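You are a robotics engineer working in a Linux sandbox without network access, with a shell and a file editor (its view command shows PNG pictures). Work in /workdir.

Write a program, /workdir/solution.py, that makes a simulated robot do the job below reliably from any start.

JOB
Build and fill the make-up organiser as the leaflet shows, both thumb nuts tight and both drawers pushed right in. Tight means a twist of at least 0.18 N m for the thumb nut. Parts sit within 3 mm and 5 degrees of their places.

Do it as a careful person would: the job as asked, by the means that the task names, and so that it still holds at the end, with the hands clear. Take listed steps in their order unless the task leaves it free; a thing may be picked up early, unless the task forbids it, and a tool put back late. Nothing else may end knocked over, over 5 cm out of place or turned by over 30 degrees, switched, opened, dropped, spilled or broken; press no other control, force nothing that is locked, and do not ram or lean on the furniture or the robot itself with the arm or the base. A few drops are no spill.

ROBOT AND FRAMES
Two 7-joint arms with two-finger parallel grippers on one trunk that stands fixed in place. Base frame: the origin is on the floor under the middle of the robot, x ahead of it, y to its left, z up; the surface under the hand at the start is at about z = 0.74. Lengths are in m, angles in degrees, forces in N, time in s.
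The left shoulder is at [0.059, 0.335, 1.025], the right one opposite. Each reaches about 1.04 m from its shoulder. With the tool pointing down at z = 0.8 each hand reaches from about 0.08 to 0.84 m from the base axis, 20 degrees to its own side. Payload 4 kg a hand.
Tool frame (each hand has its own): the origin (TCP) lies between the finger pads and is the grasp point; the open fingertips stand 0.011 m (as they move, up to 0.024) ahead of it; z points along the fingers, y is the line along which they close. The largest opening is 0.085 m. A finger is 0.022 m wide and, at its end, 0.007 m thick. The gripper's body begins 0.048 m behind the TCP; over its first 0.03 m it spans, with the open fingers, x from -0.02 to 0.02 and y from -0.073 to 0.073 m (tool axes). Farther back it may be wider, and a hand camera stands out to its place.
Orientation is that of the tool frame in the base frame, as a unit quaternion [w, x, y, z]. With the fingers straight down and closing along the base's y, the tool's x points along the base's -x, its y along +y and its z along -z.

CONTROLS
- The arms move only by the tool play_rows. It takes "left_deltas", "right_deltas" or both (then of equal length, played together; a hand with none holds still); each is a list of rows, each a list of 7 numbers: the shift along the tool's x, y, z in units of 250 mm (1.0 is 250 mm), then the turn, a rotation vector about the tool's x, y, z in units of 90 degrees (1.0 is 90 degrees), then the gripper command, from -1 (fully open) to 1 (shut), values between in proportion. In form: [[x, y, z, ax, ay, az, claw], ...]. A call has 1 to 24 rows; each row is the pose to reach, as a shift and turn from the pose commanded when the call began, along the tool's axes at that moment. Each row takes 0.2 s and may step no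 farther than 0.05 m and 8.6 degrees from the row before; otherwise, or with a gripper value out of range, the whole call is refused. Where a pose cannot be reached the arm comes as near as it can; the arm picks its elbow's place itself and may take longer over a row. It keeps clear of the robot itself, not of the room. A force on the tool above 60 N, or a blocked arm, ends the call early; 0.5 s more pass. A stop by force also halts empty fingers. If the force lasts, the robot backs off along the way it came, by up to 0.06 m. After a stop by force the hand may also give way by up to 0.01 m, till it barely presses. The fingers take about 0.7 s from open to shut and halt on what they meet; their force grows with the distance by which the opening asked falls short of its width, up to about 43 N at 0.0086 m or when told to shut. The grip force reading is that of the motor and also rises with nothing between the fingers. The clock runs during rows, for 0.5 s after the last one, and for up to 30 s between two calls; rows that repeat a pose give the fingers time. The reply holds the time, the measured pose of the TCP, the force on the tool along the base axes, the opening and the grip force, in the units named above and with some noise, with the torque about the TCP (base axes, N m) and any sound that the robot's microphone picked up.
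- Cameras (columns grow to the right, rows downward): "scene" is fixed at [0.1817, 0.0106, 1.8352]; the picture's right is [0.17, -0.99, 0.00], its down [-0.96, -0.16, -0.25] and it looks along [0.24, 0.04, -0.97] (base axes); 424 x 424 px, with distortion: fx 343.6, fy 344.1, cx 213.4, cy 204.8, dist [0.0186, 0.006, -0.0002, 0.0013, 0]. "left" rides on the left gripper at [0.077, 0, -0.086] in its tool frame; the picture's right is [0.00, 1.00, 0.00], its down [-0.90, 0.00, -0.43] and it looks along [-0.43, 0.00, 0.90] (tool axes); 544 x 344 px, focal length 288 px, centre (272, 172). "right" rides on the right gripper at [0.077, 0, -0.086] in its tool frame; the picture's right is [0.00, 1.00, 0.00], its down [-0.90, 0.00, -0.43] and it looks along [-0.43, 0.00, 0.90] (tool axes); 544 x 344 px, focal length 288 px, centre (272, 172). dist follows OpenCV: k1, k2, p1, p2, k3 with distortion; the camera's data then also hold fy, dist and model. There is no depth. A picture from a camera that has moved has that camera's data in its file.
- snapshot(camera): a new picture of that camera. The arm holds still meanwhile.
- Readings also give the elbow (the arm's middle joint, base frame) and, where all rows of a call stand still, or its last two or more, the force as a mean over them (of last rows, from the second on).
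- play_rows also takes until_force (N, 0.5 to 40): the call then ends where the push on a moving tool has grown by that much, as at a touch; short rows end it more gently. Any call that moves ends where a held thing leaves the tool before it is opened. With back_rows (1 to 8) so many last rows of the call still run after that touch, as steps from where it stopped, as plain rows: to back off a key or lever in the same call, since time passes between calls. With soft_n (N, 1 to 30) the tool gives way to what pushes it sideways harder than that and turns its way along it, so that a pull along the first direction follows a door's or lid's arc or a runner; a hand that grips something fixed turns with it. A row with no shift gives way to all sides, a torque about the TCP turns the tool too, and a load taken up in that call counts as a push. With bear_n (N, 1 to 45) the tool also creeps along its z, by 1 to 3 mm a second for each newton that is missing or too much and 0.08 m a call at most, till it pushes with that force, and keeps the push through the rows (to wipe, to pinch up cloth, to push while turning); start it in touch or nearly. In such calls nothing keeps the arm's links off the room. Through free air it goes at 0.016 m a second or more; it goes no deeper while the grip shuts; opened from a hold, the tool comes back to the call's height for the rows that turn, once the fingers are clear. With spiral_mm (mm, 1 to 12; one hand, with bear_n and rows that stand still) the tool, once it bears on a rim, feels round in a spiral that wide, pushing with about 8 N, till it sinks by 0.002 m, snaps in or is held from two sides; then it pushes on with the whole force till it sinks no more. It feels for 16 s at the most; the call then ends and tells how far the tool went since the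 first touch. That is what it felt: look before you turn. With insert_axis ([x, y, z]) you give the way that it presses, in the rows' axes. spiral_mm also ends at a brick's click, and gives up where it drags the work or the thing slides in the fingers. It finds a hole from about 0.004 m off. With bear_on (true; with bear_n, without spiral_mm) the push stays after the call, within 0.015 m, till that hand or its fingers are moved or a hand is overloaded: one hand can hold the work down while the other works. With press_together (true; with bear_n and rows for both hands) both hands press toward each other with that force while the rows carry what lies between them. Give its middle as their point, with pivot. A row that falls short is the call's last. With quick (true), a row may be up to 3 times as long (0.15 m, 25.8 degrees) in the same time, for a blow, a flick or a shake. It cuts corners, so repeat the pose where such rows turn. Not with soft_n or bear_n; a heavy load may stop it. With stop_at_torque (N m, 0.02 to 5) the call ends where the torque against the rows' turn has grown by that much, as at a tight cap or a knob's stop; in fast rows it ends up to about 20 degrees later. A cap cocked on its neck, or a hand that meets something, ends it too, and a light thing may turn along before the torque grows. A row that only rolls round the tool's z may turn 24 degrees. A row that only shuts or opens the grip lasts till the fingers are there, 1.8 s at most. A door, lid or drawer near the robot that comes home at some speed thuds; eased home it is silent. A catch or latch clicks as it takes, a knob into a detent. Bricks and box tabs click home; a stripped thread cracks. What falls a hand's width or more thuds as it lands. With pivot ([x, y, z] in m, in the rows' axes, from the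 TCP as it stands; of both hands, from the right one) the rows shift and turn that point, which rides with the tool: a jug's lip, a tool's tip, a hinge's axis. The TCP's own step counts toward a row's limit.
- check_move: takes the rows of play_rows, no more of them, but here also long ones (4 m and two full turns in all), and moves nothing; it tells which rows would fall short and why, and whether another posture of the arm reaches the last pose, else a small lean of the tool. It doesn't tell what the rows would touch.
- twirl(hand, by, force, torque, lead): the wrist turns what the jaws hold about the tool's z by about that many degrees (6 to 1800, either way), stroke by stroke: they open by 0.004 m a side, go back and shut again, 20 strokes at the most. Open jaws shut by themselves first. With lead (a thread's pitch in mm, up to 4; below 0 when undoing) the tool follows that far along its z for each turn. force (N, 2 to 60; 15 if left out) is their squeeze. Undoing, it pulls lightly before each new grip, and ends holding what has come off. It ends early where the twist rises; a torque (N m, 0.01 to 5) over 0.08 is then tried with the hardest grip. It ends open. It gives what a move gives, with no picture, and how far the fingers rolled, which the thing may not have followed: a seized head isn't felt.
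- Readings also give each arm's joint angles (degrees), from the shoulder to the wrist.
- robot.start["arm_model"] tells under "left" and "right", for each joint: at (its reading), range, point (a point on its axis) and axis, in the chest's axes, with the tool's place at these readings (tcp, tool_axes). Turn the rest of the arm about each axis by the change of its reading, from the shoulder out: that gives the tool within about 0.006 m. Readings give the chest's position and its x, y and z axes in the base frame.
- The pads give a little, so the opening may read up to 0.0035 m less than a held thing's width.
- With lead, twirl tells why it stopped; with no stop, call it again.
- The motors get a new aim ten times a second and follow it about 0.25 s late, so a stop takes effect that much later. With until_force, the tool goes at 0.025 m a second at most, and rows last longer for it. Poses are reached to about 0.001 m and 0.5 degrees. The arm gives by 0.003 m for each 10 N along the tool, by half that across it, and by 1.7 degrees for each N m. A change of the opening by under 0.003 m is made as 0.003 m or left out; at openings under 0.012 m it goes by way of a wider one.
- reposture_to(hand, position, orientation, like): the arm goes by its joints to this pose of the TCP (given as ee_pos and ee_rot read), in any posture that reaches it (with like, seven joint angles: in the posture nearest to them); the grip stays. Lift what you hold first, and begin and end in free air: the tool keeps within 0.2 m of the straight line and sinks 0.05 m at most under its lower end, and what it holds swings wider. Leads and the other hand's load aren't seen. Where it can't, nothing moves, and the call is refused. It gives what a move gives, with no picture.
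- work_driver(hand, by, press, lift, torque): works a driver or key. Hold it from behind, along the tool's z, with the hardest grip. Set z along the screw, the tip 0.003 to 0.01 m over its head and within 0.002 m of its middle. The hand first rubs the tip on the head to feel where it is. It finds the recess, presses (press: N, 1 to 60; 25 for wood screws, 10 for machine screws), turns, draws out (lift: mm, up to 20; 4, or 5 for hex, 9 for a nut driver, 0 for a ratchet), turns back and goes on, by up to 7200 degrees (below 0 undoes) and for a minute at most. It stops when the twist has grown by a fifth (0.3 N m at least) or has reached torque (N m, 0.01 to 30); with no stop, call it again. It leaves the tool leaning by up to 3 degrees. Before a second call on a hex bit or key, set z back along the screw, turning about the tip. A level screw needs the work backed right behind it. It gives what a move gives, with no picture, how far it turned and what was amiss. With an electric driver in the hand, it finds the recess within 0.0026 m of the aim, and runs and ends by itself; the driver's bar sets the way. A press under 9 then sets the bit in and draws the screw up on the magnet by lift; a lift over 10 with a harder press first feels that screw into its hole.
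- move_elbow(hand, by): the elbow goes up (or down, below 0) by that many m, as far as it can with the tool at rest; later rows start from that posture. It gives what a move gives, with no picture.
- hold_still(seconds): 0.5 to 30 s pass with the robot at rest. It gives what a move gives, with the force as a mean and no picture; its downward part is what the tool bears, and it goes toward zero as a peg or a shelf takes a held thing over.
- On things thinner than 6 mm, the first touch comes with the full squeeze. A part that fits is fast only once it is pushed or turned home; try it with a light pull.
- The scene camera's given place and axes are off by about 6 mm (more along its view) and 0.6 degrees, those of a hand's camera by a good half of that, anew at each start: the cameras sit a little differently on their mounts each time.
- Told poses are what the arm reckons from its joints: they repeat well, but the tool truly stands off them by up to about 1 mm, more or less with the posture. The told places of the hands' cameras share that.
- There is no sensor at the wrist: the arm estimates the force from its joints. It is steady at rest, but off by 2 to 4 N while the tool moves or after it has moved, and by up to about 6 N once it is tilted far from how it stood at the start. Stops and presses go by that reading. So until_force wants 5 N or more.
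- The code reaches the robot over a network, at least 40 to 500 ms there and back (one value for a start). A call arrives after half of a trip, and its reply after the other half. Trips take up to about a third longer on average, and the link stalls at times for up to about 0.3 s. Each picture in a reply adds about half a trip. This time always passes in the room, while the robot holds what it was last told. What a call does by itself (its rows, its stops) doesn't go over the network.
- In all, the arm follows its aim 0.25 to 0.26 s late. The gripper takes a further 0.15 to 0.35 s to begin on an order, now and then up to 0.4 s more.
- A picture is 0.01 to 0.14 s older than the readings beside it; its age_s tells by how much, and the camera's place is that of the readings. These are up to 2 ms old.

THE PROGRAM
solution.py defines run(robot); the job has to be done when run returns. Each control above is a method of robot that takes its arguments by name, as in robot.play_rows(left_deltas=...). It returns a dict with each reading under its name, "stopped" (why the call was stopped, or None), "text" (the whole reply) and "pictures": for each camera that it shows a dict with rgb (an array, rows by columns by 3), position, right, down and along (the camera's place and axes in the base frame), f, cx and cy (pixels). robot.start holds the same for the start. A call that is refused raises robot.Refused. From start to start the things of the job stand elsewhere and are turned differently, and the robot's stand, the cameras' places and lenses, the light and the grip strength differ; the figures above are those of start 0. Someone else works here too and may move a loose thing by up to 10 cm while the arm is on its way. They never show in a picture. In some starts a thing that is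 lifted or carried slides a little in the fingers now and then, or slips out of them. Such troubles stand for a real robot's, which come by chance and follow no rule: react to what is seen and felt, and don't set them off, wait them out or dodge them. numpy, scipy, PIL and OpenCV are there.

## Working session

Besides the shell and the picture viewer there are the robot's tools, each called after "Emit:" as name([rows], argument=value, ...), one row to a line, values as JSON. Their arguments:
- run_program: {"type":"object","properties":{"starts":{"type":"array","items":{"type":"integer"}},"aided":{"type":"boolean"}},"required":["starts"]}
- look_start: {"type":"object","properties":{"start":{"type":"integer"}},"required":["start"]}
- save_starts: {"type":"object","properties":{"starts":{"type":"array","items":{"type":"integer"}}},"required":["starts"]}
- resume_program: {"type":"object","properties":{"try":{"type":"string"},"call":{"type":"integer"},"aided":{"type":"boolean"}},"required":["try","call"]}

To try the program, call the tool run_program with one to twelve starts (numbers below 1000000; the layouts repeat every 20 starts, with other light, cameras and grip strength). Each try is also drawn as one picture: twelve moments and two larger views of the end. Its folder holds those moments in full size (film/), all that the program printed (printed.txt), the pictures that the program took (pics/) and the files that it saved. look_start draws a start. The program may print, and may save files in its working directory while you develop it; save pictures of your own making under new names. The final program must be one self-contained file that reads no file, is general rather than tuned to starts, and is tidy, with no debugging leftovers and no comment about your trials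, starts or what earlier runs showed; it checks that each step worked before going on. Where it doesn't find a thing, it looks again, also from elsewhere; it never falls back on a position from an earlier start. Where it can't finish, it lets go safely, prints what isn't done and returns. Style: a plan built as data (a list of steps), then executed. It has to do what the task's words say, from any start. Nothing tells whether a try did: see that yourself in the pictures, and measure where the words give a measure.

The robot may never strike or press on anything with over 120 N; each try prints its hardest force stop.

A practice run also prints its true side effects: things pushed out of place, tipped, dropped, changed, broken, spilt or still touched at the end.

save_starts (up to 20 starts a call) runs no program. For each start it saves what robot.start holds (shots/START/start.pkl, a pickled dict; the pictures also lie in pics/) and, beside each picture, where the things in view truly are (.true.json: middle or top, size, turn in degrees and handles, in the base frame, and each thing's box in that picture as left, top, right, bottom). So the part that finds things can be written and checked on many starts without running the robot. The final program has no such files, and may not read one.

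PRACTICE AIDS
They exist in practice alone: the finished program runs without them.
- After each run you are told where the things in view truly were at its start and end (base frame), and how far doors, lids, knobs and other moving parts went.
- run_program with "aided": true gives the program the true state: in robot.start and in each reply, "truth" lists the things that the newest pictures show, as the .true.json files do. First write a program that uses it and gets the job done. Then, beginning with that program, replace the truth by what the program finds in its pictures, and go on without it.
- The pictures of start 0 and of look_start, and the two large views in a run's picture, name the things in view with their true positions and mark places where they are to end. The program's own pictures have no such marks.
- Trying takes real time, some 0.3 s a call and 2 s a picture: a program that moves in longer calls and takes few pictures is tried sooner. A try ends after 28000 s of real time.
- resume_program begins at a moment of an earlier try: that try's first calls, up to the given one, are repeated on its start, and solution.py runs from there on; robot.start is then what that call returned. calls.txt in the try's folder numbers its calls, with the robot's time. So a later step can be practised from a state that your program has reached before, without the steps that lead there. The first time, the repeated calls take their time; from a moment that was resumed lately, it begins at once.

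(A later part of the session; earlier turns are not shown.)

```bash
cd /workdir && cat src/j_job.py
```

```text
# ---------------------------------------------------------------- getting about and looking

RACKED = {"wall": spread(0.7, 1, 0.2, 0.1, 1, 0.3), "mirror": spread(1, 0.7, 0.2, 1, 0.1, 0.2),
          "divider": spread(1, 0.7, 0.2, 1, 0.1, 0.2)}


def overhead(x, y):
    """The tool pose from which the camera looks straight down on a place of the table."""
    return frame((x, y, TABLE + 0.48), rot("z", -90) @ rot("x", 180)) @ inv(CAMERA_MOUNT)


def within_reach(places):
    return (places[:, 0] > 0.17) & (np.hypot(places[:, 0] - 0.06, np.abs(places[:, 1]) - 0.33) < 0.84)


def around(place, radius, shunned=()):
    """A test for places within reach that are near to one place, and not at any of some others."""
    def allowed(places):
        distances = [np.linalg.norm(places[:, :2] - centre[:2], axis=1) for centre in (place, *shunned)]
        return within_reach(places) & (distances[0] < radius) & np.all(np.greater(distances[1:], 0.025), 0)
    return allowed


def facing_robot(places):
    return (np.abs(places[:, 0] - 0.7) < 0.27) & (np.abs(places[:, 1]) < 0.6) & (np.sin(places[:, 2]) < -0.6)


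class Bench:
    """The robot at its table: what it knows of the things, and how it gets about among them."""

    def __init__(self, robot):
        self.rig = Rig(robot)
        self.arms = self.rig.arms
        self.things = []
        self.doubted, self.strays, self.missing = [], [], []
        self.sureness = {}
        self.planner = Planner(robot.start, self.things)
        self.base = None

    def load(self, hand):
        return next((thing for thing in self.things if thing.holder == hand), None)

    def free_hand(self, place):
        return next(hand for hand in (HANDS if place[1] > 0 else HANDS[::-1]) if not self.load(hand))

    def riders(self, holder):
        return [thing for thing in self.things if thing.holder is holder and thing.kind in FRAME_PARTS]

    def standers(self):
        return [thing for thing in self.things if thing.holder is None and thing.kind in STANDERS]

    def doubt(self, thing):
        if thing not in self.doubted:
            log("   doubt", thing.kind, thing.colour)  #dbg
            self.doubted.append(thing)

    def lose(self, thing):
        """Count a part as lying about, to be looked for and fetched anew."""
        thing.holder, thing.pose = None, thing.placed(self.rig.tools())
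        self.strays.append(thing)
        self.doubt(thing)

    def look(self, *hands):
        """New views; loose things that are missing from them are noted."""
        views = self.rig.look(*hands)
        for thing in self.standers():
            if any(seems_gone(thing, view, self.things) for view in views):
                self.doubt(thing)
        return views

    def try_travel(self, hand, goal, effort=0):
        """Take a hand to a pose if there is a free way, planning anew where the arm falls short."""
        arm, other, model = self.arms[hand], other_hand(hand), self.planner.arms[hand]
        for _ in range(3):
            rows = self.planner.route(hand, arm.aimed(), model.sign * arm.reading("joint angles")[6], goal,
                                      round(max(arm.gap(), 0) / MM), self.load(hand),
                                      (self.arms[other].pose(), self.load(other)), effort=effort)
            if rows is None:
                return False
            arrived = arm.follow(rows)
            if np.linalg.norm(model.bones(model.solve(arm.told()[None]))[0] - arm.reading("elbow")) > 0.1:
                arm.raise_elbow()
            if arrived:
                return True
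        return False

    def travel(self, hand, goal):
        """Take a hand to a pose; the other one steps aside if it is in the way."""
        self.unwind(hand)
        if not self.try_travel(hand, goal, 60):
            self.park(other_hand(hand))
            if not self.try_travel(hand, goal, 500):
                raise Trouble(f"there is no free way for the {hand} hand")

    def parking(self, hand):
        return overhead(0.42, 0.58 * self.planner.arms[hand].sign)

    def park(self, hand):
        arm, parking = self.arms[hand], self.parking(hand)
        there = apart(arm.aimed(), parking)[0] < 0.02 or self.try_travel(hand, parking, 300)
        if not there and (self.load(hand) or arm.pose()[2, 3] < TABLE + 0.27):
            raise Trouble(f"the {hand} hand finds no way aside")
        if not there or arm.wound_up():
            self.swing_to_parking(hand)

    def swing_to_parking(self, hand):
        model, parking = self.planner.arms[hand], self.parking(hand)
        self.arms[hand].swing(parking, model.as_read(model.solve(parking[None])[0]))

    def unwind(self, hand):
        if self.arms[hand].wound_up():
            log("   unwind", hand, self.arms[hand].reading("joint angles"))  #dbg
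            with suppress(Trouble):
                self.park(hand)

    def make_room(self, hand, tools):
        """Park the other hand if it is too near to these poses."""
        other = other_hand(hand)
        if self.planner.arm_clearance(hand, np.array(tools), self.load(hand), (self.arms[other].pose(), None)).min() < 0.06:
            self.park(other)

    def stand_at_best(self, hand, tools, merits):
        """Take a hand to the best of these poses that it can get to. Tells whether there was one."""
        if not len(tools):
            return False
        self.unwind(hand)
        model = self.planner.arms[hand]
        joints, now = model.solve(tools), model.solve(self.arms[hand].aimed()[None])
        costs = np.abs(joints - now).max(1) / 900 + 0.2 * np.exp(-model.room(joints) / 15) - merits
        return any(self.try_travel(hand, tools[index]) for index, in cheapest(costs, 8))

    def watch(self, hand, thing, poses, others=()):
        """Put a hand's camera where it sees much of a thing at these poses, clear of the other arm at `others`."""
        other = other_hand(hand)
        points = thing.shape.points[::max(len(thing.shape.points) // 40, 1)]
        points = np.vstack([apply(pose, points) for pose in poses])
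        normal = poses[0][:3, (thing.shape.high - thing.shape.low).argmin()]
        others = [(tool, self.load(other)) for tool in [self.arms[other].pose(), *others]]
        nearest = 0.15 + 0.7 * thing.shape.radius
        tools = self.planner.viewpoints(hand, points.mean(0), nearest + np.array([0, 0.07, 0.15, 0.25]), (25, 45, 62), others)
        blockers = [(shape, pose, 0) for shape, pose in self.planner.obstacles(thing)]
        blockers += [(gripper_shape(30), tool, 0) for tool, _ in others[:2]]
        shown, merits = {}, []
        for camera in tools @ CAMERA_MOUNT:
            eye, local = camera[:3, 3], apply(inv(camera), points)
            key = tuple(eye.round(3))
            if key not in shown:
                shown[key] = ~hidden(points, eye, blockers)
            across, down = local[:, :2].T / local[:, 2]
            framed = (np.abs(across) < 0.9) & (down > -0.55) & (down < 0.2)
            facing = 0.5 + 0.5 * abs(camera[:3, 2] @ normal) if thing.kind in FRAME_PARTS else 1
            merits.append((shown[key] & framed).mean() * facing * (nearest / local[:, 2].mean()) ** 0.7)
        self.arms[hand].jaws(OPENING)
        return self.stand_at_best(hand, tools, np.array(merits))

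    def look_around(self, hand, place, distances, tilts, count, thing=None):
        """Views of a place, or of the thing there, from several sides, with the camera turned another way each time."""
        other, views = other_hand(hand), []
        self.arms[hand].jaws(OPENING)
        tools = self.planner.viewpoints(hand, place, distances, tilts, [(self.arms[other].pose(), self.load(other))])
        blind = hidden((tools @ CAMERA_MOUNT)[:, :3, 3], place, [(*pair, 0) for pair in self.planner.obstacles(thing)])
        for _ in range(count):
            merits = -0.3 * tools[:, 2, 2] - 0.7 * blind
            for view in views:
                taken = view.tools[hand]
                merits += 0.5 * np.exp(-tools[:, :3, 0] @ taken[:3, 0] / 3) - np.exp(
                    -np.linalg.norm((tools - taken) @ CAMERA_MOUNT[:, 3], axis=1) / 0.15)
            if self.stand_at_best(hand, tools, merits):
                views += self.rig.look(hand)
        return views

    def overview(self):
        """Views of the whole table."""
        views = []
        for hand, outer, inner in (("left", 0.48, 0.12), ("right", -0.40, -0.08)):
            if self.load(hand):
                continue
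            self.arms[hand].jaws(OPENING)
            for x, y in ((0.62, outer), (0.37, outer), (0.37, inner), (0.62, inner)):
                if self.try_travel(hand, overhead(x, y)):
                    views += self.rig.look(hand)
            for target, heading in (((0.62, inner), (1, 0)), ((0.55, outer * 0.85), (0.5, np.sign(outer)))):
                tools = self.planner.viewpoints(hand, np.r_[target, TABLE], (0.5, 0.56), (30, 40))
                if self.stand_at_best(hand, tools, 3 * (tools @ CAMERA_MOUNT)[:, :2, 2] @ unit(np.array(heading))):
                    views += self.rig.look(hand)
            self.park(hand)
        return views

    def survey(self, stock):
        """Look the table over, find all things and calibrate the cameras."""
        unknown = Thing("unknown", shift(z=TABLE))
        self.things.append(unknown)
        for hand, arm in self.arms.items():
            arm.go(shift(z=max(1.13 - arm.aimed()[2, 3], 0)) @ arm.aimed())
            self.swing_to_parking(hand)
        views = self.overview()
        self.things.remove(unknown)
        self.take_stock(stock, views)
        for hand in HANDS:
            end = 0.07 * np.sign(self.base.pose[1, 0]) * self.planner.arms[hand].sign
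            views += self.look_around(hand, apply(self.base.pose, (end, 0, 0)), (0.22,), (15, 30), 3, self.base)
            self.park(hand)
        calibrate_mounts(views, self.things)
        self.planner.area = cv2.convexHull(np.array([thing.placed()[:2, 3] for thing in self.things], np.float32))
        log("mounts", [md(inv(CAMERA_MOUNT) @ m) for m in self.rig.mounts.values()])  #dbg
        for t in self.things: log("  ", t.kind, t.colour, md(t.placed()))  #dbg

    def take_stock(self, stock, views):
        for kind, colour, riders in stock:
            thing, rest = Thing(kind, np.eye(4), colour), rests_of(kind)[0]
            riders = [Thing(name, at(*place), holder=thing) for name, place in riders]
            rating, share = locate(thing, riders, [rest], views, self.things, facing_robot if kind == "leaflet" else within_reach)
            log("found", kind, colour, np.round((rating, share), 2))  #dbg
            if kind in STANDERS and (rating < 0.2 or share < 0.55):
                self.doubt(thing)
            self.things += [thing] + riders
            if kind == "base":
                self.base = thing
                calibrate_mounts(views, self.things)
            if kind == "drawer":
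                face_knob(thing, views, self.things)
            if kind == "deck":
                calibrate_mounts(views, self.things)
                self.things.append(Thing("deck rest", thing.pose @ inv(rest)))

    def refind(self, thing):
        """Look again for a thing: around where it was, then all over the table. Gives the views, and whether they show it."""
        last, riders = thing.pose, self.riders(thing)
        middle, mistaken = apply(last, thing.shape.middle), []
        with suppress(Trouble):
            self.park(other_hand(self.free_hand(middle)))
        place, distance = np.r_[middle[:2], TABLE + 0.01], 0.28 + thing.shape.radius
        views = self.look_around(self.free_hand(middle), place, (distance, distance + 0.08), (10, 30), 3)
        known = [other for other in self.things if other not in self.doubted + riders and other.holder not in HANDS]
        for radius in (0.3, np.inf):
            if radius > 1:
                views += self.overview()
            for _ in range(3):
                if not (views and relocate(thing, riders, last, views, known, around(middle, radius, mistaken))):
                    break
                if thing.kind not in PARTS or self.examine(thing, views, known):
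                    log("   refind", thing.kind, md(thing.pose), "moved", md(inv(last) @ thing.pose))  #dbg
                    return views, True
                mistaken.append(apply(thing.pose, thing.shape.middle))
            thing.pose = last
        return views, False

    def examine(self, thing, views, known):
        """Add close views of a part that was found from afar. Tells whether they show it too."""
        first, middle = thing.pose, apply(thing.pose, thing.shape.middle)
        hand, nearest = self.free_hand(middle), 0.15 + 0.7 * thing.shape.radius
        ignored, self.planner.ignored = self.planner.ignored, []
        with suppress(Trouble):
            self.park(other_hand(hand))
        close = self.look_around(hand, middle, (nearest, nearest + 0.06), (15, 35), 2, thing)
        views += close
        found = relocate(thing, [], first, views, known, around(middle, 0.06))
        if found and thing.kind in REVERSIBLE:
            votes = way_round_votes(thing, views + self.look_at_end(hand, thing) if thing.kind in TUBS else close, self.things)
            thing.pose, self.sureness[thing] = thing.pose @ reversal(thing) if votes < 0 else thing.pose, abs(votes)
        if found and thing.kind == "drawer":
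            face_knob(thing, views, self.things)
        if found and in_sight(thing, close, self.things):
            found = fit({thing: JOLTED}, close, self.things, (3, 2, 1.5))[thing] > 0.5
        log("   examined", found, md(thing.pose))  #dbg
        if not found:
            thing.pose, self.planner.ignored = first, ignored
        return found

    def look_at_end(self, hand, tub):
        """A view of a tub's mouth or bottom, since its outline is the same either way up."""
        middle, axis, other = apply(tub.placed(), tub.shape.middle), tub.placed()[:3, 2], other_hand(hand)
        tools = self.planner.viewpoints(hand, middle, (0.25, 0.32), (20, 45, 60), [(self.arms[other].pose(), self.load(other))])
        eyes = (tools @ CAMERA_MOUNT)[:, :3, 3]
        facing = unit(eyes - middle) @ axis
        ends = middle + np.outer(np.sign(facing), axis) * tub.shape.middle[2]
        blind = hidden(ends, eyes, [(*pair, 0.005) for pair in self.planner.obstacles(tub)])
        return self.rig.look(hand) if self.stand_at_best(hand, tools, 2 * np.abs(facing) - blind) else []

    def settle_doubts(self):
        """Find the things that are in doubt, and what they have knocked over.

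        A part that can't be found is left out till it is needed.
        """
        settled = []
        while self.doubted:
            thing = self.doubted[0]
            views, found = self.refind(thing)
            if thing is self.base and not found:
                raise Trouble("the base is nowhere to be seen")
            settled.append(self.doubted.pop(0))
            if thing.kind in PARTS and not found:
                log("!! missing", thing.kind)  #dbg
                self.things.remove(thing)
                self.missing.append(thing)
            for rider in self.riders(thing) if thing is not self.base else []:
                if not found or best_fit(rider, [rider.pose], RACKED[rider.kind], views, self.things) < 0.45:
                    self.lose(rider)
            for other in self.standers():
                if other not in settled and has_left(other, views, self.things):
                    self.doubt(other)
        self.planner.ignored = []


# ---------------------------------------------------------------- handling parts

IN_HAND = spread(1, 0.3, 1, 0.2, 1, 0.2)
SLIPPED = spread(4, 0.3, 4, 0.4, 8, 0.4)


class Hold(NamedTuple):
    """How a hand holds its part: the grip, and the part's pose between the pads."""
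    grip: Grip
    pose: np.ndarray


def held_as(pose, grip):
    """The hold nearest to a pose in the hand; the pads leave a part free only in their own plane."""
    return Hold(grip, from_vector(to_vector(pose @ grip.pose) * (1, 0, 1, 0, 1, 0)) @ inv(grip.pose))


class Handling(Bench):
    """Picking parts up, keeping track of them in the hand, passing them on and putting them down."""

    def __init__(self, robot):
        super().__init__(robot)
        self.holds, self.origins = {}, {}

    def turn_over(self, thing):
        """Note that a part is the other way round than was thought."""
        thing.pose = thing.pose @ reversal(thing)
        if thing.holder in HANDS:
            grip = self.holds[thing.holder].grip
            self.holds[thing.holder] = held_as(thing.pose, grip._replace(pose=reversal(thing) @ grip.pose))

    def check_way_round(self, thing, views):
        """Add what views tell to how sure it is which way round a part is that had to be looked for."""
        if thing in self.sureness:
            earlier = min(self.sureness[thing], 0 if thing.kind == "nut" else 8)
            self.sureness[thing] = earlier + way_round_votes(thing, views, self.things)
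            if self.sureness[thing] < -1:
                self.sureness[thing] *= -1
                self.turn_over(thing)
                raise Trouble(f"the {thing.kind} is the other way round")

    def refit(self, thing, views, freedom):
        """Fit a part that is about to be gripped to new views."""
        rack = thing.holder
        before = thing.placed()  #dbg
        if not in_sight(thing, views, self.things):
            log("   refit: not in sight", thing.kind)  #dbg
            return
        self.check_way_round(thing, views)
        saved = {member: member.pose for member in (thing, rack or thing)}
        if rack:
            freedom = RACKED[thing.kind]
            share = fit({thing: freedom, rack: SLID}, views, self.things, (4, 3, 2, 1.5), riders=self.riders(rack))[thing]
        if not rack or share < 0.5:
            share = best_fit(thing, nearby(thing.pose), freedom, views, self.things)
        log("   refit", thing.kind, round(share, 2), md(inv(before) @ thing.placed()))  #dbg
        if share < 0.5:
            for member, pose in saved.items():
                member.pose = pose
            self.doubt(rack or thing)
            raise Trouble(f"the {thing.kind} isn't where it was")

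    def pinching(self, hand, grip):
        """Whether the shut fingers have something of this grip's width between them."""
        return max(grip.width - 4, 1.2) < self.arms[hand].gap() / MM < grip.width + 3

    def has_lost(self, hand):
        return self.load(hand) is not None and not self.pinching(hand, self.holds[hand].grip)

    def grasp(self, hand, thing, grip, freedom=SLID):
        """Close a hand on a part; if that fails, the hand draws back and the grip counts as a failed one."""
        arm = self.arms[hand]
        self.planner.failed_grips.append((thing, grip))
        arm.jaws(grip.opening * MM)
        self.travel(hand, thing.placed() @ grip.pose @ shift(z=-BACK))
        self.refit(thing, self.look(hand), freedom)
        if any(np.linalg.norm((other.placed() - thing.placed())[:2, 3]) < 0.25 for other in self.doubted if other is not thing):
            raise Trouble(f"something near the {thing.kind} was moved")
        start = thing.placed() @ grip.pose @ shift(z=0.006 - BACK)
        arm.go(start)
        try:
            if arm.feel(thing.placed() @ grip.pose, 8, 0.005):
                raise Trouble(f"the fingers met something on their way to the {thing.kind}")
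            self.refit(thing, self.look(hand), freedom)
            arm.jaws((grip.width - 7) * MM)
            log("   grasp", hand, thing.kind, "err", md(inv(arm.pose()) @ thing.placed() @ grip.pose), "gap", arm.gap(), grip.width, md(grip.pose))  #dbg
            if not self.pinching(hand, grip):
                raise Trouble(f"the fingers didn't close on the {thing.kind}")
            arm.jaws(0)
        except Trouble:
            arm.jaws(grip.opening * MM)
            arm.go(start)
            self.doubt(thing.holder or thing)
            raise
        self.planner.failed_grips.pop()
        self.holds[hand] = held_as(inv(arm.pose()) @ thing.placed(), grip)
        thing.holder, thing.pose = hand, self.holds[hand].pose
        if thing in self.doubted:
            self.doubted.remove(thing)

    def pick(self, hand, thing, grip):
        self.make_room(hand, [thing.placed() @ grip.pose @ shift(z=-back) for back in (0, BACK)])
        self.grasp(hand, thing, grip)
        if thing.kind in STANDERS or thing not in self.origins:
            self.origins[thing] = thing.placed(self.rig.tools())
        self.arms[hand].go(moved(self.arms[hand].aimed(), LIFT[-1]))
        self.measure(hand, self.look(hand))

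    def measure(self, hand, views, over_base=False, guided=False):
        """Fit what a hand holds to new views; where its edges have gone, it has slid and is searched for.

        A part that is `guided` by its seat is half hidden, and has little room to turn.
        """
        thing, hold = self.load(hand), self.holds[hand]
        if self.has_lost(hand):
            raise Trouble(f"the {thing.kind} has left the fingers")
        if not in_sight(thing, views, self.things):
            log("   not in sight", thing.kind)  #dbg
            return
        self.check_way_round(thing, views)
        before, riders = thing.pose, self.riders(self.base) if over_base else ()

        def settle(candidate, play=IN_HAND):
            freedom = {thing: play, self.base: SLID} if over_base else {thing: play}
            share = fit(freedom, views, self.things, (4, 3, 2, 1.5), priors={thing: candidate.pose}, riders=riders)[thing]
            risen = max(-(thing.pose @ hold.grip.pose)[2, 3] / MM - 1.5, 0)
            return share - 0.03 * min(risen, 5), candidate, thing.pose, self.base.pose

        best, pad = settle(hold), shift(z=0.012)
        jumped = thing.kind in FRAME_PARTS and np.linalg.norm((to_vector(thing.pose @ inv(hold.pose)) / IN_HAND)[::2]) > 2.2
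        if apart(before, thing.pose)[0] > 0.0015:
            thing.pose = before
            still = settle(hold._replace(pose=before), IN_HAND / 5)
            if still[0] > best[0] + 0.04:
                log("   still", round(best[0], 2), round(still[0], 2))  #dbg
                best, jumped = still, False
        for enough, margin, shifts, turns in ((1, -0.01, (-3, 0, 3), range(-6, 7, 1)),
                                              (0.82, 0.08, (-4, 0, 4), range(-12, 13, 3)),
                                              (0.4 if guided else 0.6, 0.08, (-10, -4, 2, 8), range(-60, 61, 8)))[not jumped:]:
            if best[0] > enough:
                break
            starts = [pad @ at(x, 0, z + 3) @ turn("y", angle) @ inv(pad) @ hold.pose
                      for x, z, angle in product(shifts, shifts, turns)]
            starts.sort(key=lambda start: -edge_share(thing, start, views, self.things, 4))
            starts = [best[2] if margin < 0 else inv(hold.grip.pose)] + starts[:8]
            best_fit(thing, starts, SLIPPED, views, self.things, (5, 3.5, 2.5, 1.5))
            slid = held_as(thing.pose, hold.grip)
            thing.pose = slid.pose
            found = settle(slid)
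            log("   slide?" if found[0] > best[0] + margin else "   no slide", round(best[0], 2), round(found[0], 2), md(thing.pose @ inv(best[2])))  #dbg
            if found[0] > best[0] + margin:
                best = found
        share, self.holds[hand], thing.pose, self.base.pose = best
        log("   measure", thing.kind, len(views), round(share, 2), "held", md(thing.pose @ hold.grip.pose), self.arms[hand].gap())  #dbg
        if share < 0.4:
            raise Trouble(f"the {thing.kind} isn't in the hand as it was")
        if apart(before, thing.pose)[1] > 12:
            raise Trouble(f"the {thing.kind} has turned in the fingers")

    def release(self, hand, holder=None):
        arm, thing = self.arms[hand], self.load(hand)
        pose = arm.pose() @ thing.pose
        arm.jaws(max(self.holds[hand].grip.opening * MM, arm.gap() + 0.005))
        thing.holder, thing.pose = holder, inv(holder.pose) @ pose if holder else pose
        arm.go(arm.aimed() @ shift(z=-BACK))

    def hand_over(self, hand, meeting):
        thing, giver, taker = self.load(hand), self.arms[hand], other_hand(hand)
        self.park(taker)
        self.travel(hand, meeting.pose @ inv(thing.pose))
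        self.measure(hand, self.look(hand))
        held = thing.pose
        thing.holder, thing.pose = None, giver.pose() @ held
        try:
            self.grasp(taker, thing, meeting.grip, spread(2, 2, 2, 0.7, 0.7, 0.7))
        except Trouble:
            turned = (inv(giver.pose() @ held) @ thing.pose)[0, 0] < 0
            thing.holder, thing.pose = hand, held
            if turned:
                self.turn_over(thing)
            self.doubted[:] = [other for other in self.doubted if other is not thing]
            raise
        giver.jaws(self.holds[hand].grip.opening * MM)
        giver.go(giver.aimed() @ shift(z=-BACK))
        self.park(hand)
        self.measure(taker, self.look(taker))

    def set_down(self, hand, berth):
        arm, thing = self.arms[hand], self.load(hand)
        self.make_room(hand, [berth.pose @ inv(thing.pose)])
        self.travel(hand, moved(berth.pose, LIFT[-1]) @ inv(thing.pose))
        for reach in (2, 4, 6):
            self.measure(hand, self.look(hand))
            arm.go(moved(berth.pose, 0.024 * UP) @ inv(thing.pose))
            arm.feel(moved(berth.pose, -0.003 * UP) @ inv(thing.pose))
            if (arm.pose() @ thing.pose - berth.pose)[2, 3] > 0.003:
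                arm.spiral(6, reach)
            if (arm.pose() @ thing.pose - berth.pose)[2, 3] < 0.006 or thing.kind in STANDERS:
                break
        self.release(hand)
        thing.pose = berth.pose

    def drag(self, thing, hand, touch, pull):
        """Draw a part out of a place where it can't be gripped, with the shut fingers pressed on it."""
        arm = self.arms[hand]
        arm.jaws(0)
        self.make_room(hand, [touch])
        self.travel(hand, moved(touch, BACK * UP))
        log("   drag", thing.kind, hand, md(touch), np.round(pull * 1000))  #dbg
        arm.feel(moved(touch, -0.003 * UP))
        arm.play([arm.aimed()] * 8 + list(between(arm.aimed(), moved(arm.aimed(), pull), 0.002)), free=False, bear_n=10)
        arm.aim_anew()
        log("   dragged", md(arm.pose()), arm.reading("ft_force"))  #dbg
        self.lose(thing)
        arm.go(moved(arm.aimed(), BACK * UP))

    def leave_below(self, hand):
        """Lower what a hand holds till it touches something, and let go of it there."""
        thing = self.load(hand)
        self.arms[hand].feel(moved(self.arms[hand].aimed(), -0.4 * UP), pace=0.005)
        self.release(hand)
        self.lose(thing)

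    def recover(self):
        """After a mishap, note what has left the hands, and put down what hangs in them in an unknown way."""
        for hand, arm in self.arms.items():
            if self.load(hand):
                self.rig.call("hold_still", seconds=1)
            if not self.has_lost(hand):
                continue
            self.planner.ignored = [self.load(hand)]
            with suppress(Trouble):
                if arm.gap() > 0.0012:
                    self.leave_below(hand)
                else:
                    self.lose(self.load(hand))
                    arm.go(arm.aimed() @ shift(z=-0.03))
```

```bash
cd /workdir && cat src/z_main.py src/d_fit.py && cat t103.py t104.py off.py
```

```text
# ---------------------------------------------------------------- the plan

# What stands on the table: kind, colour, and what it carries where (mm).
STOCK = [
    *((kind, None, []) for kind in ("base", "deck", "leaflet")),
    ("panel rack", None, [(kind, (0, y, 8)) for kind, y in zip(("mirror", "divider"), RACKED_PANELS)]),
    ("wall rack", None, [("wall", (x, 2.5, 15)) for x in RACKED_WALLS]),
    *((kind, None, []) for kind in ("cup", "cup", "drawer", "drawer")),
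    ("lipstick", "red", []), ("lipstick", "orange", []), ("nut", None, []), ("nut", None, []), ("lipstick", "black", []),
]


def rising(*heights):
    return tuple((0, 0, height) for height in heights)


PLAN = [
    *(Step(f"wall {number}", "wall", (x, 0, 0), rising(-1, 13), "insert") for number, x in enumerate(WALL_X, 1)),
    Step("mirror panel", "mirror", (0, MIRROR_Y, 0), rising(-1, 43, 80), "insert"),
    Step("divider", "divider", (0, DIVIDER_Y, 0), rising(-1, 43, 80), "insert"),
    Step("deck", "deck", (0, DECK_Y, DECK_Z), ((0, 0, -1), (0, 0, 21), (0, -4, 28), (0, -4, 42)), "lay"),
    *(Step(f"thumb nut {number}", "nut", (x, DECK_Y, DECK_Z + SHEET), rising(0, 16, 30), "thread", "tighten")
      for number, x in enumerate((-STUD_X, STUD_X), 1)),
    *(Step(f"drawer {number}", "drawer", (x, -23.5, 0), ((0, -41.5, 0.6), (0, -69, 0.6), (0, -69, 25)), "slide", "push")
      for number, x in enumerate((-86, 86), 1)),
    *(Step(f"cup {number}", "cup", (x, 30, 0), rising(-1, 81), "insert") for number, x in enumerate((-86, 86), 1)),
    *(Step(f"{colour} lipstick", "lipstick", (x, DECK_Y, -WELL_DEPTH), rising(-1, 58), "insert", colour=colour)
      for colour, x in zip(("red", "orange", "black"), WELL_X)),
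]


def run(robot):
    job = Job(robot)
    try:
        job.survey(STOCK)
        job.carry_out(PLAN)
    except Exception as trouble:
        print(f"Stopped: {trouble}. Not done:", ", ".join(step.name for step in job.left_of(PLAN)))
    job.stand_down()


# ---------------------------------------------------------------- fitting parts to pictures

class View:
    """A hand camera's picture, with the poses and openings of both hands when it was taken."""

    def __init__(self, picture, hand, tools, gaps, mounts):
        self.hand, self.tools, self.gaps, self.mounts = hand, tools, gaps, mounts
        self.rgb = np.asarray(picture["rgb"], np.float32)
        self.smooth = cv2.GaussianBlur(self.rgb, (0, 0), 0.7)
        self.focal = picture["f"]
        self.centre = np.array([picture["cx"], picture["cy"]]) - 0.5
        self.size = np.array(self.rgb.shape[1::-1])
        self.error = np.eye(4)
        self.grippers = {name: gripper_shape(round(gaps[name] / MM), name != hand) for name in HANDS}

    def camera(self, thing=None):
        """The camera's pose; the arm's own error doesn't count for what this hand holds."""
        riding = thing is not None and thing.holder == self.hand
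        return self.tools[self.hand] @ (np.eye(4) if riding else self.error) @ self.mounts[self.hand]

    def pixels(self, local):
        return self.focal * local[..., :2] / np.maximum(local[..., 2:], 1e-4) + self.centre

    def project(self, points):
        return self.pixels(apply(inv(self.camera()), points))

    def inside(self, pixels, margin=3):
        return ((pixels >= margin) & (pixels < self.size - 1 - margin)).all(-1)

    def blockers(self, things, seen):
        """What may stand between the camera and the thing `seen`: shapes, their poses and how much to grow them."""
        return ([(thing.shape, thing.placed(self.tools), -0.0002 if thing is seen else 0.0004) for thing in things]
                + [(self.grippers[name], self.tools[name], 0.0008 if name == self.hand else 0.004) for name in HANDS])


def hidden(points, eye, blockers):
    """Which of the points lie behind one of the blockers, as seen from one eye or from an eye for each."""
    behind = np.zeros(len(points), bool)
    for shape, pose, grow in blockers:
        back = inv(pose)
        start = apply(back, points)
        ray = apply(back, eye) - start
        ray[np.abs(ray) < 1e-9] = 1e-9
        near = ~behind & crosses(start, ray, shape.bounds, grow)
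        if near.any():
            behind[near] = crosses(start[near], ray[near], shape.boxes, grow)
    return behind


def crosses(start, ray, boxes, grow):
    """Whether each ray meets any of the boxes between its start and nine tenths of its length."""
    first = (boxes[None, :, :, 0] - grow - start[:, None]) / ray[:, None]
    second = (boxes[None, :, :, 1] + grow - start[:, None]) / ray[:, None]
    enter, leave = np.minimum(first, second).max(2), np.maximum(first, second).min(2)
    return ((leave > np.maximum(enter, 0.008)) & (enter < 0.9)).any(1)


def sample(image, pixels):
    shape = pixels.shape[:-1]
    flatted = pixels.reshape(-1, 2).astype(np.float32)
    padded = np.vstack([flatted, np.zeros((-len(flatted) % 256 + 256, 2), np.float32)]).reshape(-1, 256, 2)
    values = cv2.remap(image, padded, None, cv2.INTER_LINEAR, borderMode=cv2.BORDER_REPLICATE)
    return values.reshape(-1, *image.shape[2:])[:len(flatted)].reshape(*shape, *image.shape[2:])


class Sighting:
    """The edge points of one thing that one view should show, and where the picture has them.

    Its grain is how many pixels an edge may be off: more than one where the camera is very near.
    """

    def __init__(self, thing, view, scene):
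        self.thing, self.view = thing, view
        pose, camera = thing.placed(view.tools), view.camera(thing)
        self.points, self.tangents, self.groups = thing.shape.edges(apply(inv(pose), camera[:3, 3]))
        self.project()
        self.keep(view.inside(self.pixels, 4) & (self.local[:, 2] > 0.03) & (self.stretch > 0.25))
        scene = [thing] + [other for other in scene if other is not thing]
        self.keep(~hidden(apply(pose, self.points), camera[:3, 3], view.blockers(scene, thing)))
        self.keep(~self.crowded())
        self.grain = max(1.0, 0.15 / np.median(np.r_[self.local[:, 2], 1.0]))

    def keep(self, mask):
        self.points, self.tangents, self.groups = self.points[mask], self.tangents[mask], self.groups[mask]
        self.project()

    def project(self):
        view = self.view
        self.relative = inv(view.camera(self.thing)) @ self.thing.placed(view.tools)
        self.local = apply(self.relative, self.points)
        self.pixels = view.pixels(self.local)
        along = view.pixels(self.local + 1e-4 * self.tangents @ self.relative[:3, :3].T) - self.pixels
        self.stretch = np.linalg.norm(along, axis=1) * self.local[:, 2] / view.focal / 1e-4
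        self.along = unit(along)
        self.normals = self.along[:, ::-1] * (1, -1)

    def spacing(self, other):
        """How many pixels each point of another sighting lies across from each of these, where they run side by side."""
        step = other.pixels[None] - self.pixels[:, None]
        beside = np.abs(np.einsum("ijk,ik->ij", step, self.along)) < (7 if other is self else 10)
        parallel = np.abs(self.along @ other.along.T) > 0.95
        return np.where(beside & parallel, np.abs(np.einsum("ijk,ik->ij", step, self.normals)), np.inf)

    def crowded(self):
        """Points with another edge so close beside them that the two blur into one; an outline outshines a crease."""
        across, outline = self.spacing(self), self.groups >= OUTLINE
        return ((across > 0.35) & (across < 2.6) & (self.groups[:, None] != self.groups) & (outline[:, None] <= outline)).any(1)

    def search(self, radius):
        """Look along each point's normal for the likeliest edge within `radius` pixels."""
        offsets = np.arange(-radius - 1, radius + 1.01, 0.5)
        grid = (self.pixels[:, None, None] + offsets[None, :, None, None] * self.normals[:, None, None]
                + np.array([-1.0, 0, 1.0])[None, None, :, None] * self.along[:, None, None])
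        profile = sample(self.view.smooth, grid).mean(2)
        contrast = (np.linalg.norm(profile[:, 2:] - profile[:, :-2], axis=2)
                    / np.sqrt(np.linalg.norm(profile[:, 1:-1], axis=2) + 40))
        middle, before, after = contrast[:, 1:-1], contrast[:, :-2], contrast[:, 2:]
        peaks = (middle >= before) & (middle > after) & (middle > 0.3)
        merit = peaks * np.sqrt(middle) * np.exp(-0.5 * (offsets[2:-2] / (0.7 * radius)) ** 2)
        best = (np.arange(len(merit)), merit.argmax(1))
        bend = np.minimum(before[best] + after[best] - 2 * middle[best], -1e-6)
        found = offsets[2:-2][best[1]] + 0.25 * (before[best] - after[best]) / bend
        self.strength = np.where(peaks[best], np.minimum(middle[best] / 1.2, 1.0), 0.0)
        self.found = self.pixels + np.where(peaks[best], found, 0)[:, None] * self.normals

    def misses(self):
        self.project()
        return ((self.found - self.pixels) * self.normals).sum(1)

    def hits(self):
        return (np.abs(self.misses()) < self.grain) & (self.strength > 0)

    def swelling(self):
        """How each point's picture moves along its normal if the part is a little larger than its model."""
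        return ((self.pixels - self.pixels.mean(0)) * self.normals).sum(1) * 0.0004 / self.thing.shape.radius

    def slopes(self, origin):
        """How each point's picture moves along its normal with a twist in the frame `origin` (camera axes)."""
        depth = self.local[:, 2]
        gradient = self.view.focal / depth[:, None] * np.c_[self.normals, -(self.normals * self.local[:, :2]).sum(1) / depth]
        gradient, points = gradient @ origin[:3, :3], apply(inv(origin), self.local)
        return np.hstack([gradient, np.cross(points, gradient)])


def spread(x, y, z, about_x, about_y, about_z):
    """Standard deviations of a pose, given in mm and degrees."""
    return np.r_[np.array([x, y, z]) * MM, np.radians([about_x, about_y, about_z])]


STANDING = spread(20, 20, 0.03, 0.01, 0.01, 20)
SLID = spread(3, 3, 0.3, 0.05, 0.05, 2)
JOLTED = spread(1.5, 1.5, 3, 1.5, 1.5, 1.5)
TUMBLED = spread(5, 5, 5, 5, 5, 5)
ARM_ERROR = spread(0.3, 0.3, 0.3, 0.04, 0.04, 0.04)
MOUNT_ERROR = spread(3, 3, 3, 0.4, 0.4, 0.4)


def alignment(view, things, scene, reach=20):
    """The small turn of a view's camera, as an error of its arm, that best lays the things' edges on its picture's."""
    sightings = [Sighting(thing, view, scene) for thing in things]
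    edges = np.vstack([np.c_[sighting.pixels, sighting.normals] for sighting in sightings])
    pixels, normals = np.hsplit(edges[::len(edges) // 400 + 1], 2)
    steps = np.array(list(product(range(-reach, reach + 1), repeat=2)))
    spots = pixels + steps[:, None]
    contrast = np.linalg.norm(sample(view.smooth, spots + normals) - sample(view.smooth, spots - normals), axis=2)
    right, down = steps[((contrast / (contrast + 15)).sum(1) - 5 * ((steps / reach) ** 2).sum(1)).argmax()] / view.focal
    return view.mounts[view.hand] @ from_vector((0, 0, 0, down, -right, 0)) @ inv(view.mounts[view.hand])


def fit(freedom, views, scene, radii=(5, 3, 2, 1.5), calibrate=False, priors=None, riders=()):
    """Move things (thing: standard deviations) till their edges lie on those in the views.

    The edges of `riders` count for the things that hold them. The last view is taken as true, the
    others may be off by the arm's error. With `calibrate` the cameras' mounts move too. A held
    thing's edges don't count where those of another could be taken for them. Gives for each thing
    the share of its edge points that were found.
    """
    things = list(freedom)
    watched = things + [rider for rider in riders if rider not in freedom]
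    hands = sorted({view.hand for view in views}) if calibrate else []
    mounts = views[0].mounts
    for view in views:
        view.error = np.eye(4)
        if calibrate:
            view.error = alignment(view, watched, scene)
    loose = views if calibrate else views[:-1]
    blocks = things + loose + hands
    pivots = {thing: thing.pivot() for thing in things}
    origins = {thing: (priors or {}).get(thing, thing.pose) for thing in things}
    arm_errors = [ARM_ERROR * (1 if calibrate or view.hand == views[-1].hand else 4) for view in loose]
    stiffness = np.concatenate([freedom[thing] for thing in things] + arm_errors + [MOUNT_ERROR] * len(hands)) ** -2.0
    for radius in radii:
        sightings = [Sighting(thing, view, scene) for thing in watched for view in views]
        for held, other in product(sightings, sightings):
            if held.view is other.view and held.thing.holder in HANDS and other.thing is not held.thing:
                held.keep(~(held.spacing(other) < radius + 1).any(1))
        sightings = [sighting for sighting in sightings if len(sighting.points)]
        for sighting in sightings:
            sighting.search(max(radius, round(3 * sighting.grain) / 2))
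        for scale in radius * np.array([1.0, 0.6, 0.4, 0.3]):
            errors = [inv(pivots[thing]) @ thing.pose @ inv(origins[thing]) @ pivots[thing] for thing in things]
            errors += [view.error for view in loose] + [inv(CAMERA_MOUNT) @ mounts[hand] for hand in hands]
            normal = np.diag(stiffness)
            pull = -stiffness * np.concatenate([to_vector(error) for error in errors])
            for sighting in sightings:
                thing, view, misses = sighting.thing, sighting.view, sighting.misses()
                columns = {}
                for mover in (thing, thing.holder):
                    if mover in freedom:
                        pivot = mover.placed(view.tools) @ inv(mover.pose) @ pivots[mover]
                        columns[blocks.index(mover)] = sighting.slopes(inv(view.camera(thing)) @ pivot)
                if view in loose and thing.holder != view.hand:
                    columns[blocks.index(view)] = -sighting.slopes(inv(mounts[view.hand]))
                if calibrate:
                    columns[blocks.index(view.hand)] = -sighting.slopes(np.eye(4))
                weights = sighting.strength / (1 + (misses / max(scale, 0.45 * sighting.grain)) ** 2) ** 2
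                weights /= 0.3 ** 2 + 0.12 ** 2 * np.bincount(sighting.groups, weights)[sighting.groups]
                slopes = np.hstack(list(columns.values()))
                index = np.concatenate([np.arange(6 * block, 6 * block + 6) for block in columns])
                swelling = sighting.swelling()
                weighted = slopes.T * weights
                weighted -= np.outer(weighted @ swelling, weights * swelling) / (weights @ swelling ** 2 + 1)
                normal[np.ix_(index, index)] += weighted @ slopes
                pull[index] += weighted @ misses
            for block, step in zip(blocks, np.linalg.solve(normal, pull).reshape(-1, 6)):
                if isinstance(block, Thing):
                    block.pose = pivots[block] @ from_vector(step) @ inv(pivots[block]) @ block.pose
                elif isinstance(block, View):
                    block.error = block.error @ from_vector(step)
                else:
                    mounts[block] = mounts[block] @ from_vector(step)
    shares = {}
    for thing in things:
        own = [s for s in sightings if s.thing is thing or s.thing.holder is thing and s.thing not in freedom]
        hits = np.concatenate([sighting.hits() for sighting in own] + [np.zeros(0)])
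        shares[thing] = hits.sum() / max(len(hits), 15)
    return shares


def calibrate_mounts(views, scene):
    """Fit the cameras' mounts and all that stands on the table to the views, till the mounts come to rest."""
    mounts, freedom = views[0].mounts, {thing: STANDING for thing in scene if thing.holder is None and len(thing.shape.points)}
    for _ in range(8):
        before = dict(mounts)
        fit(freedom, views, scene, (6, 4, 3, 2, 1.5), calibrate=True)
        if np.less([apart(before[hand], mounts[hand]) for hand in HANDS], (0.0003, 0.04)).all():
            break


def best_fit(thing, poses, freedom, views, scene, radii=(4, 3, 2, 1.5), riders=()):
    """Fit a thing from each of these poses and keep the best outcome; the first has a head start. Gives its share."""
    outcomes = []
    for thing.pose in poses:
        share = fit({thing: freedom}, views, scene, radii, riders=riders)[thing]
        outcomes.append((share + 0.06 * (not outcomes), share, thing.pose))
    _, share, thing.pose = max(outcomes, key=lambda outcome: outcome[0])
    return share


def nearby(pose):
    """A pose and those a wall's thickness beside it, from which a fit may settle on other edges."""
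    return [pose @ at(x, y, 0) for x, y in product((0, -2.4, 2.4), repeat=2)]


def edge_share(thing, pose, views, scene, radius):
    """How well the views have edges within `radius` pixels of those of a thing at this pose."""
    thing.pose, hits = pose, [np.zeros(0)]
    for view in views:
        sighting = Sighting(thing, view, scene)
        if len(sighting.points):
            sighting.search(radius)
            hits.append(sighting.strength * np.exp(-(sighting.misses() / radius) ** 2))
    return np.concatenate(hits).sum() / max(sum(map(len, hits)), 15)


def in_sight(thing, views, scene):
    """Whether the views should show enough of a thing, or of what it carries, to judge its pose."""
    family = [thing] + [other for other in scene if other.holder is thing]
    return sum(len(Sighting(member, view, scene).points) for member, view in product(family, views)) >= 24


def has_left(thing, views, scene):
    """Whether a thing that the views should show can't be fitted to them anywhere close."""
    pose = thing.pose
    gone = in_sight(thing, views, scene) and fit({thing: SLID}, views, scene, (3, 2, 1.5))[thing] < 0.45
    thing.pose = pose
    return gone


def seems_gone(thing, view, scene):
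    """Whether a view should show a thing plainly but has few of its edges."""
    sighting = Sighting(thing, view, scene)
    if len(sighting.points) < 0.3 * len(thing.shape.points) or sighting.local[:, 2].mean() > 0.55:
        return False
    sighting.search(2.5)
    return (sighting.strength > 0).mean() < 0.25
exec(open('/workdir/t94.py').read().split("if __name__")[0])
_fit=fit; N=[0]
def fit(*a,**k):
    N[0]+=k.get('calibrate',False); return _fit(*a,**k)
def probe(m): return apply(m,[(0,0,.15),(0,0,.45),(.15,0,.3)])
mid=lambda t:apply(t.placed(),t.shape.middle)
for run in RUNS[int(sys.argv[1])::2]:
    _,ref,fr,_=pickle.load(open(f'/workdir/tmp/cal2/{run}_0.pkl','rb')); refth=thaw(fr)
    for seed in map(int,sys.argv[2:]):
        s=seed and seed*1000+RUNS.index(run); t0=time.time(); N[0]=0
        mounts={h:CAMERA_MOUNT.copy() for h in HANDS}; V,E=perturbed(run,s,mounts)
        b=Bench.__new__(Bench); b.things=[]; b.doubted=[]; b.take_stock(STOCK,V[:12]); n1=N[0]
        calibrate_mounts(V,b.things); sh=view_shares(V,b.things)
        m2={h:CAMERA_MOUNT@E[h]@inv(CAMERA_MOUNT)@mounts[h] for h in HANDS}
        d=max(np.abs(probe(m2[h])-probe(ref[h])).max()/MM for h in HANDS); off=[]
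        for t in b.things:
            o=min((o for o in refth if (o.kind,o.colour)==(t.kind,t.colour)),key=lambda o:np.linalg.norm(mid(t)-mid(o)))
            e=np.linalg.norm(mid(t)-mid(o))/MM; y=abs(wrap(yaw_of(t.placed())-yaw_of(o.placed()),360/len(symmetries(t.kind)) if t.kind!='deck rest' else 180))
            if e>2 or (y>3 and t.kind!='nut'): off.append(f'{t.kind} {t.colour} {e:.1f}mm {y:.0f}deg')
        print(run,seed,'doubts',[t.kind for t in b.doubted],'rounds',n1,N[0]-n1,f'share {sh.mean():.2f} {sh.min():.2f} err {d:.1f}',off,flush=True)
exec(open('/workdir/t94.py').read().split("if __name__")[0])
run,seed=sys.argv[1],int(sys.argv[2])
s=seed*1000+RUNS.index(run)
mounts={h:CAMERA_MOUNT.copy() for h in HANDS}; V,E=perturbed(run,s,mounts)
b=Bench.__new__(Bench); b.things=[]; b.doubted=[]; b.take_stock(STOCK[:4],V[:12])
_fit=fit
def fit(fr,*a,**k):
    t=list(fr)[0]; p=md(t.pose); r=_fit(fr,*a,**k)
    if VERB: print('   fit',p[[0,1,5]],md(t.pose)[[0,1,5]],round(r[t],2))
    return r
_s=Template.search
def search(self,*a):
    r=_s(self,*a)
    if VERB: print('  ratings',[(round(float(x),2),*np.round(p[:2,3],2).tolist(),round(yaw_of(p))) for x,p in r])
    return r
Template.search=search
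for sd in range(8):
    VERB=sd==0
    thing=Thing('wall rack',np.eye(4)); riders=[Thing(n,at(*p),holder=thing) for n,p in STOCK[4][2]]
    print(sd,np.round(locate(thing,riders,[rests_of('wall rack')[0]],V[:12],b.things,within_reach,seed=sd),2),md(thing.pose)[[0,1,5]])
"""offline views from a final-build run's pictures"""
exec(open('/workdir/devlib.py').read())
import json,re
def log(*a): print(*a)
def md(T): return np.round(mmdeg(T),2)
def picviews(run,a,b,mounts,gap=0.085):
    num=lambda p:int(re.findall(r'\d+',p.split('/')[-1])[0]); V=[]
    for p in sorted(glob.glob(f'/workdir/runs/{run}/pics/*.png'),key=num):
        h=p.split('_')[-1][:-4]
        if not a<=num(p)<=b or h=='scene': continue
        s=json.load(open(p[:-4]+'.json')); s['rgb']=np.array(Image.open(p).convert('RGB'))
        tools={k:shift(0,0,3) for k in HANDS}; tools[h]=camT(s)@inv(CAMERA_MOUNT)
        V.append(View(s,h,tools,{k:gap for k in HANDS},mounts)); V[-1].n=num(p)
    return V
def offsurvey(run,last_over,last_all):
    import os
    f=f'/workdir/tmp/off_{run}.pkl'
    if not os.path.exists(f):
        mounts={h:CAMERA_MOUNT.copy() for h in HANDS}
        b=Bench.__new__(Bench); b.things=[]; b.doubted=[]
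        b.take_stock(STOCK,picviews(run,1,last_over,mounts))
        fit({t:STANDING for t in b.things if t.holder is None and len(t.shape.points)},picviews(run,1,last_all,mounts),b.things,(3,2,1.5),calibrate=True)
        pickle.dump((mounts,[(t.kind,t.colour,t.pose,b.things.index(t.holder) if t.holder else None) for t in b.things]),open(f,'wb'))
    mounts,fr=pickle.load(open(f,'rb')); things=[Thing(k,p,c) for k,c,p,_ in fr]
    for t,x in zip(things,fr):
        if x[3] is not None: t.holder=things[x[3]]
    return mounts,things
```

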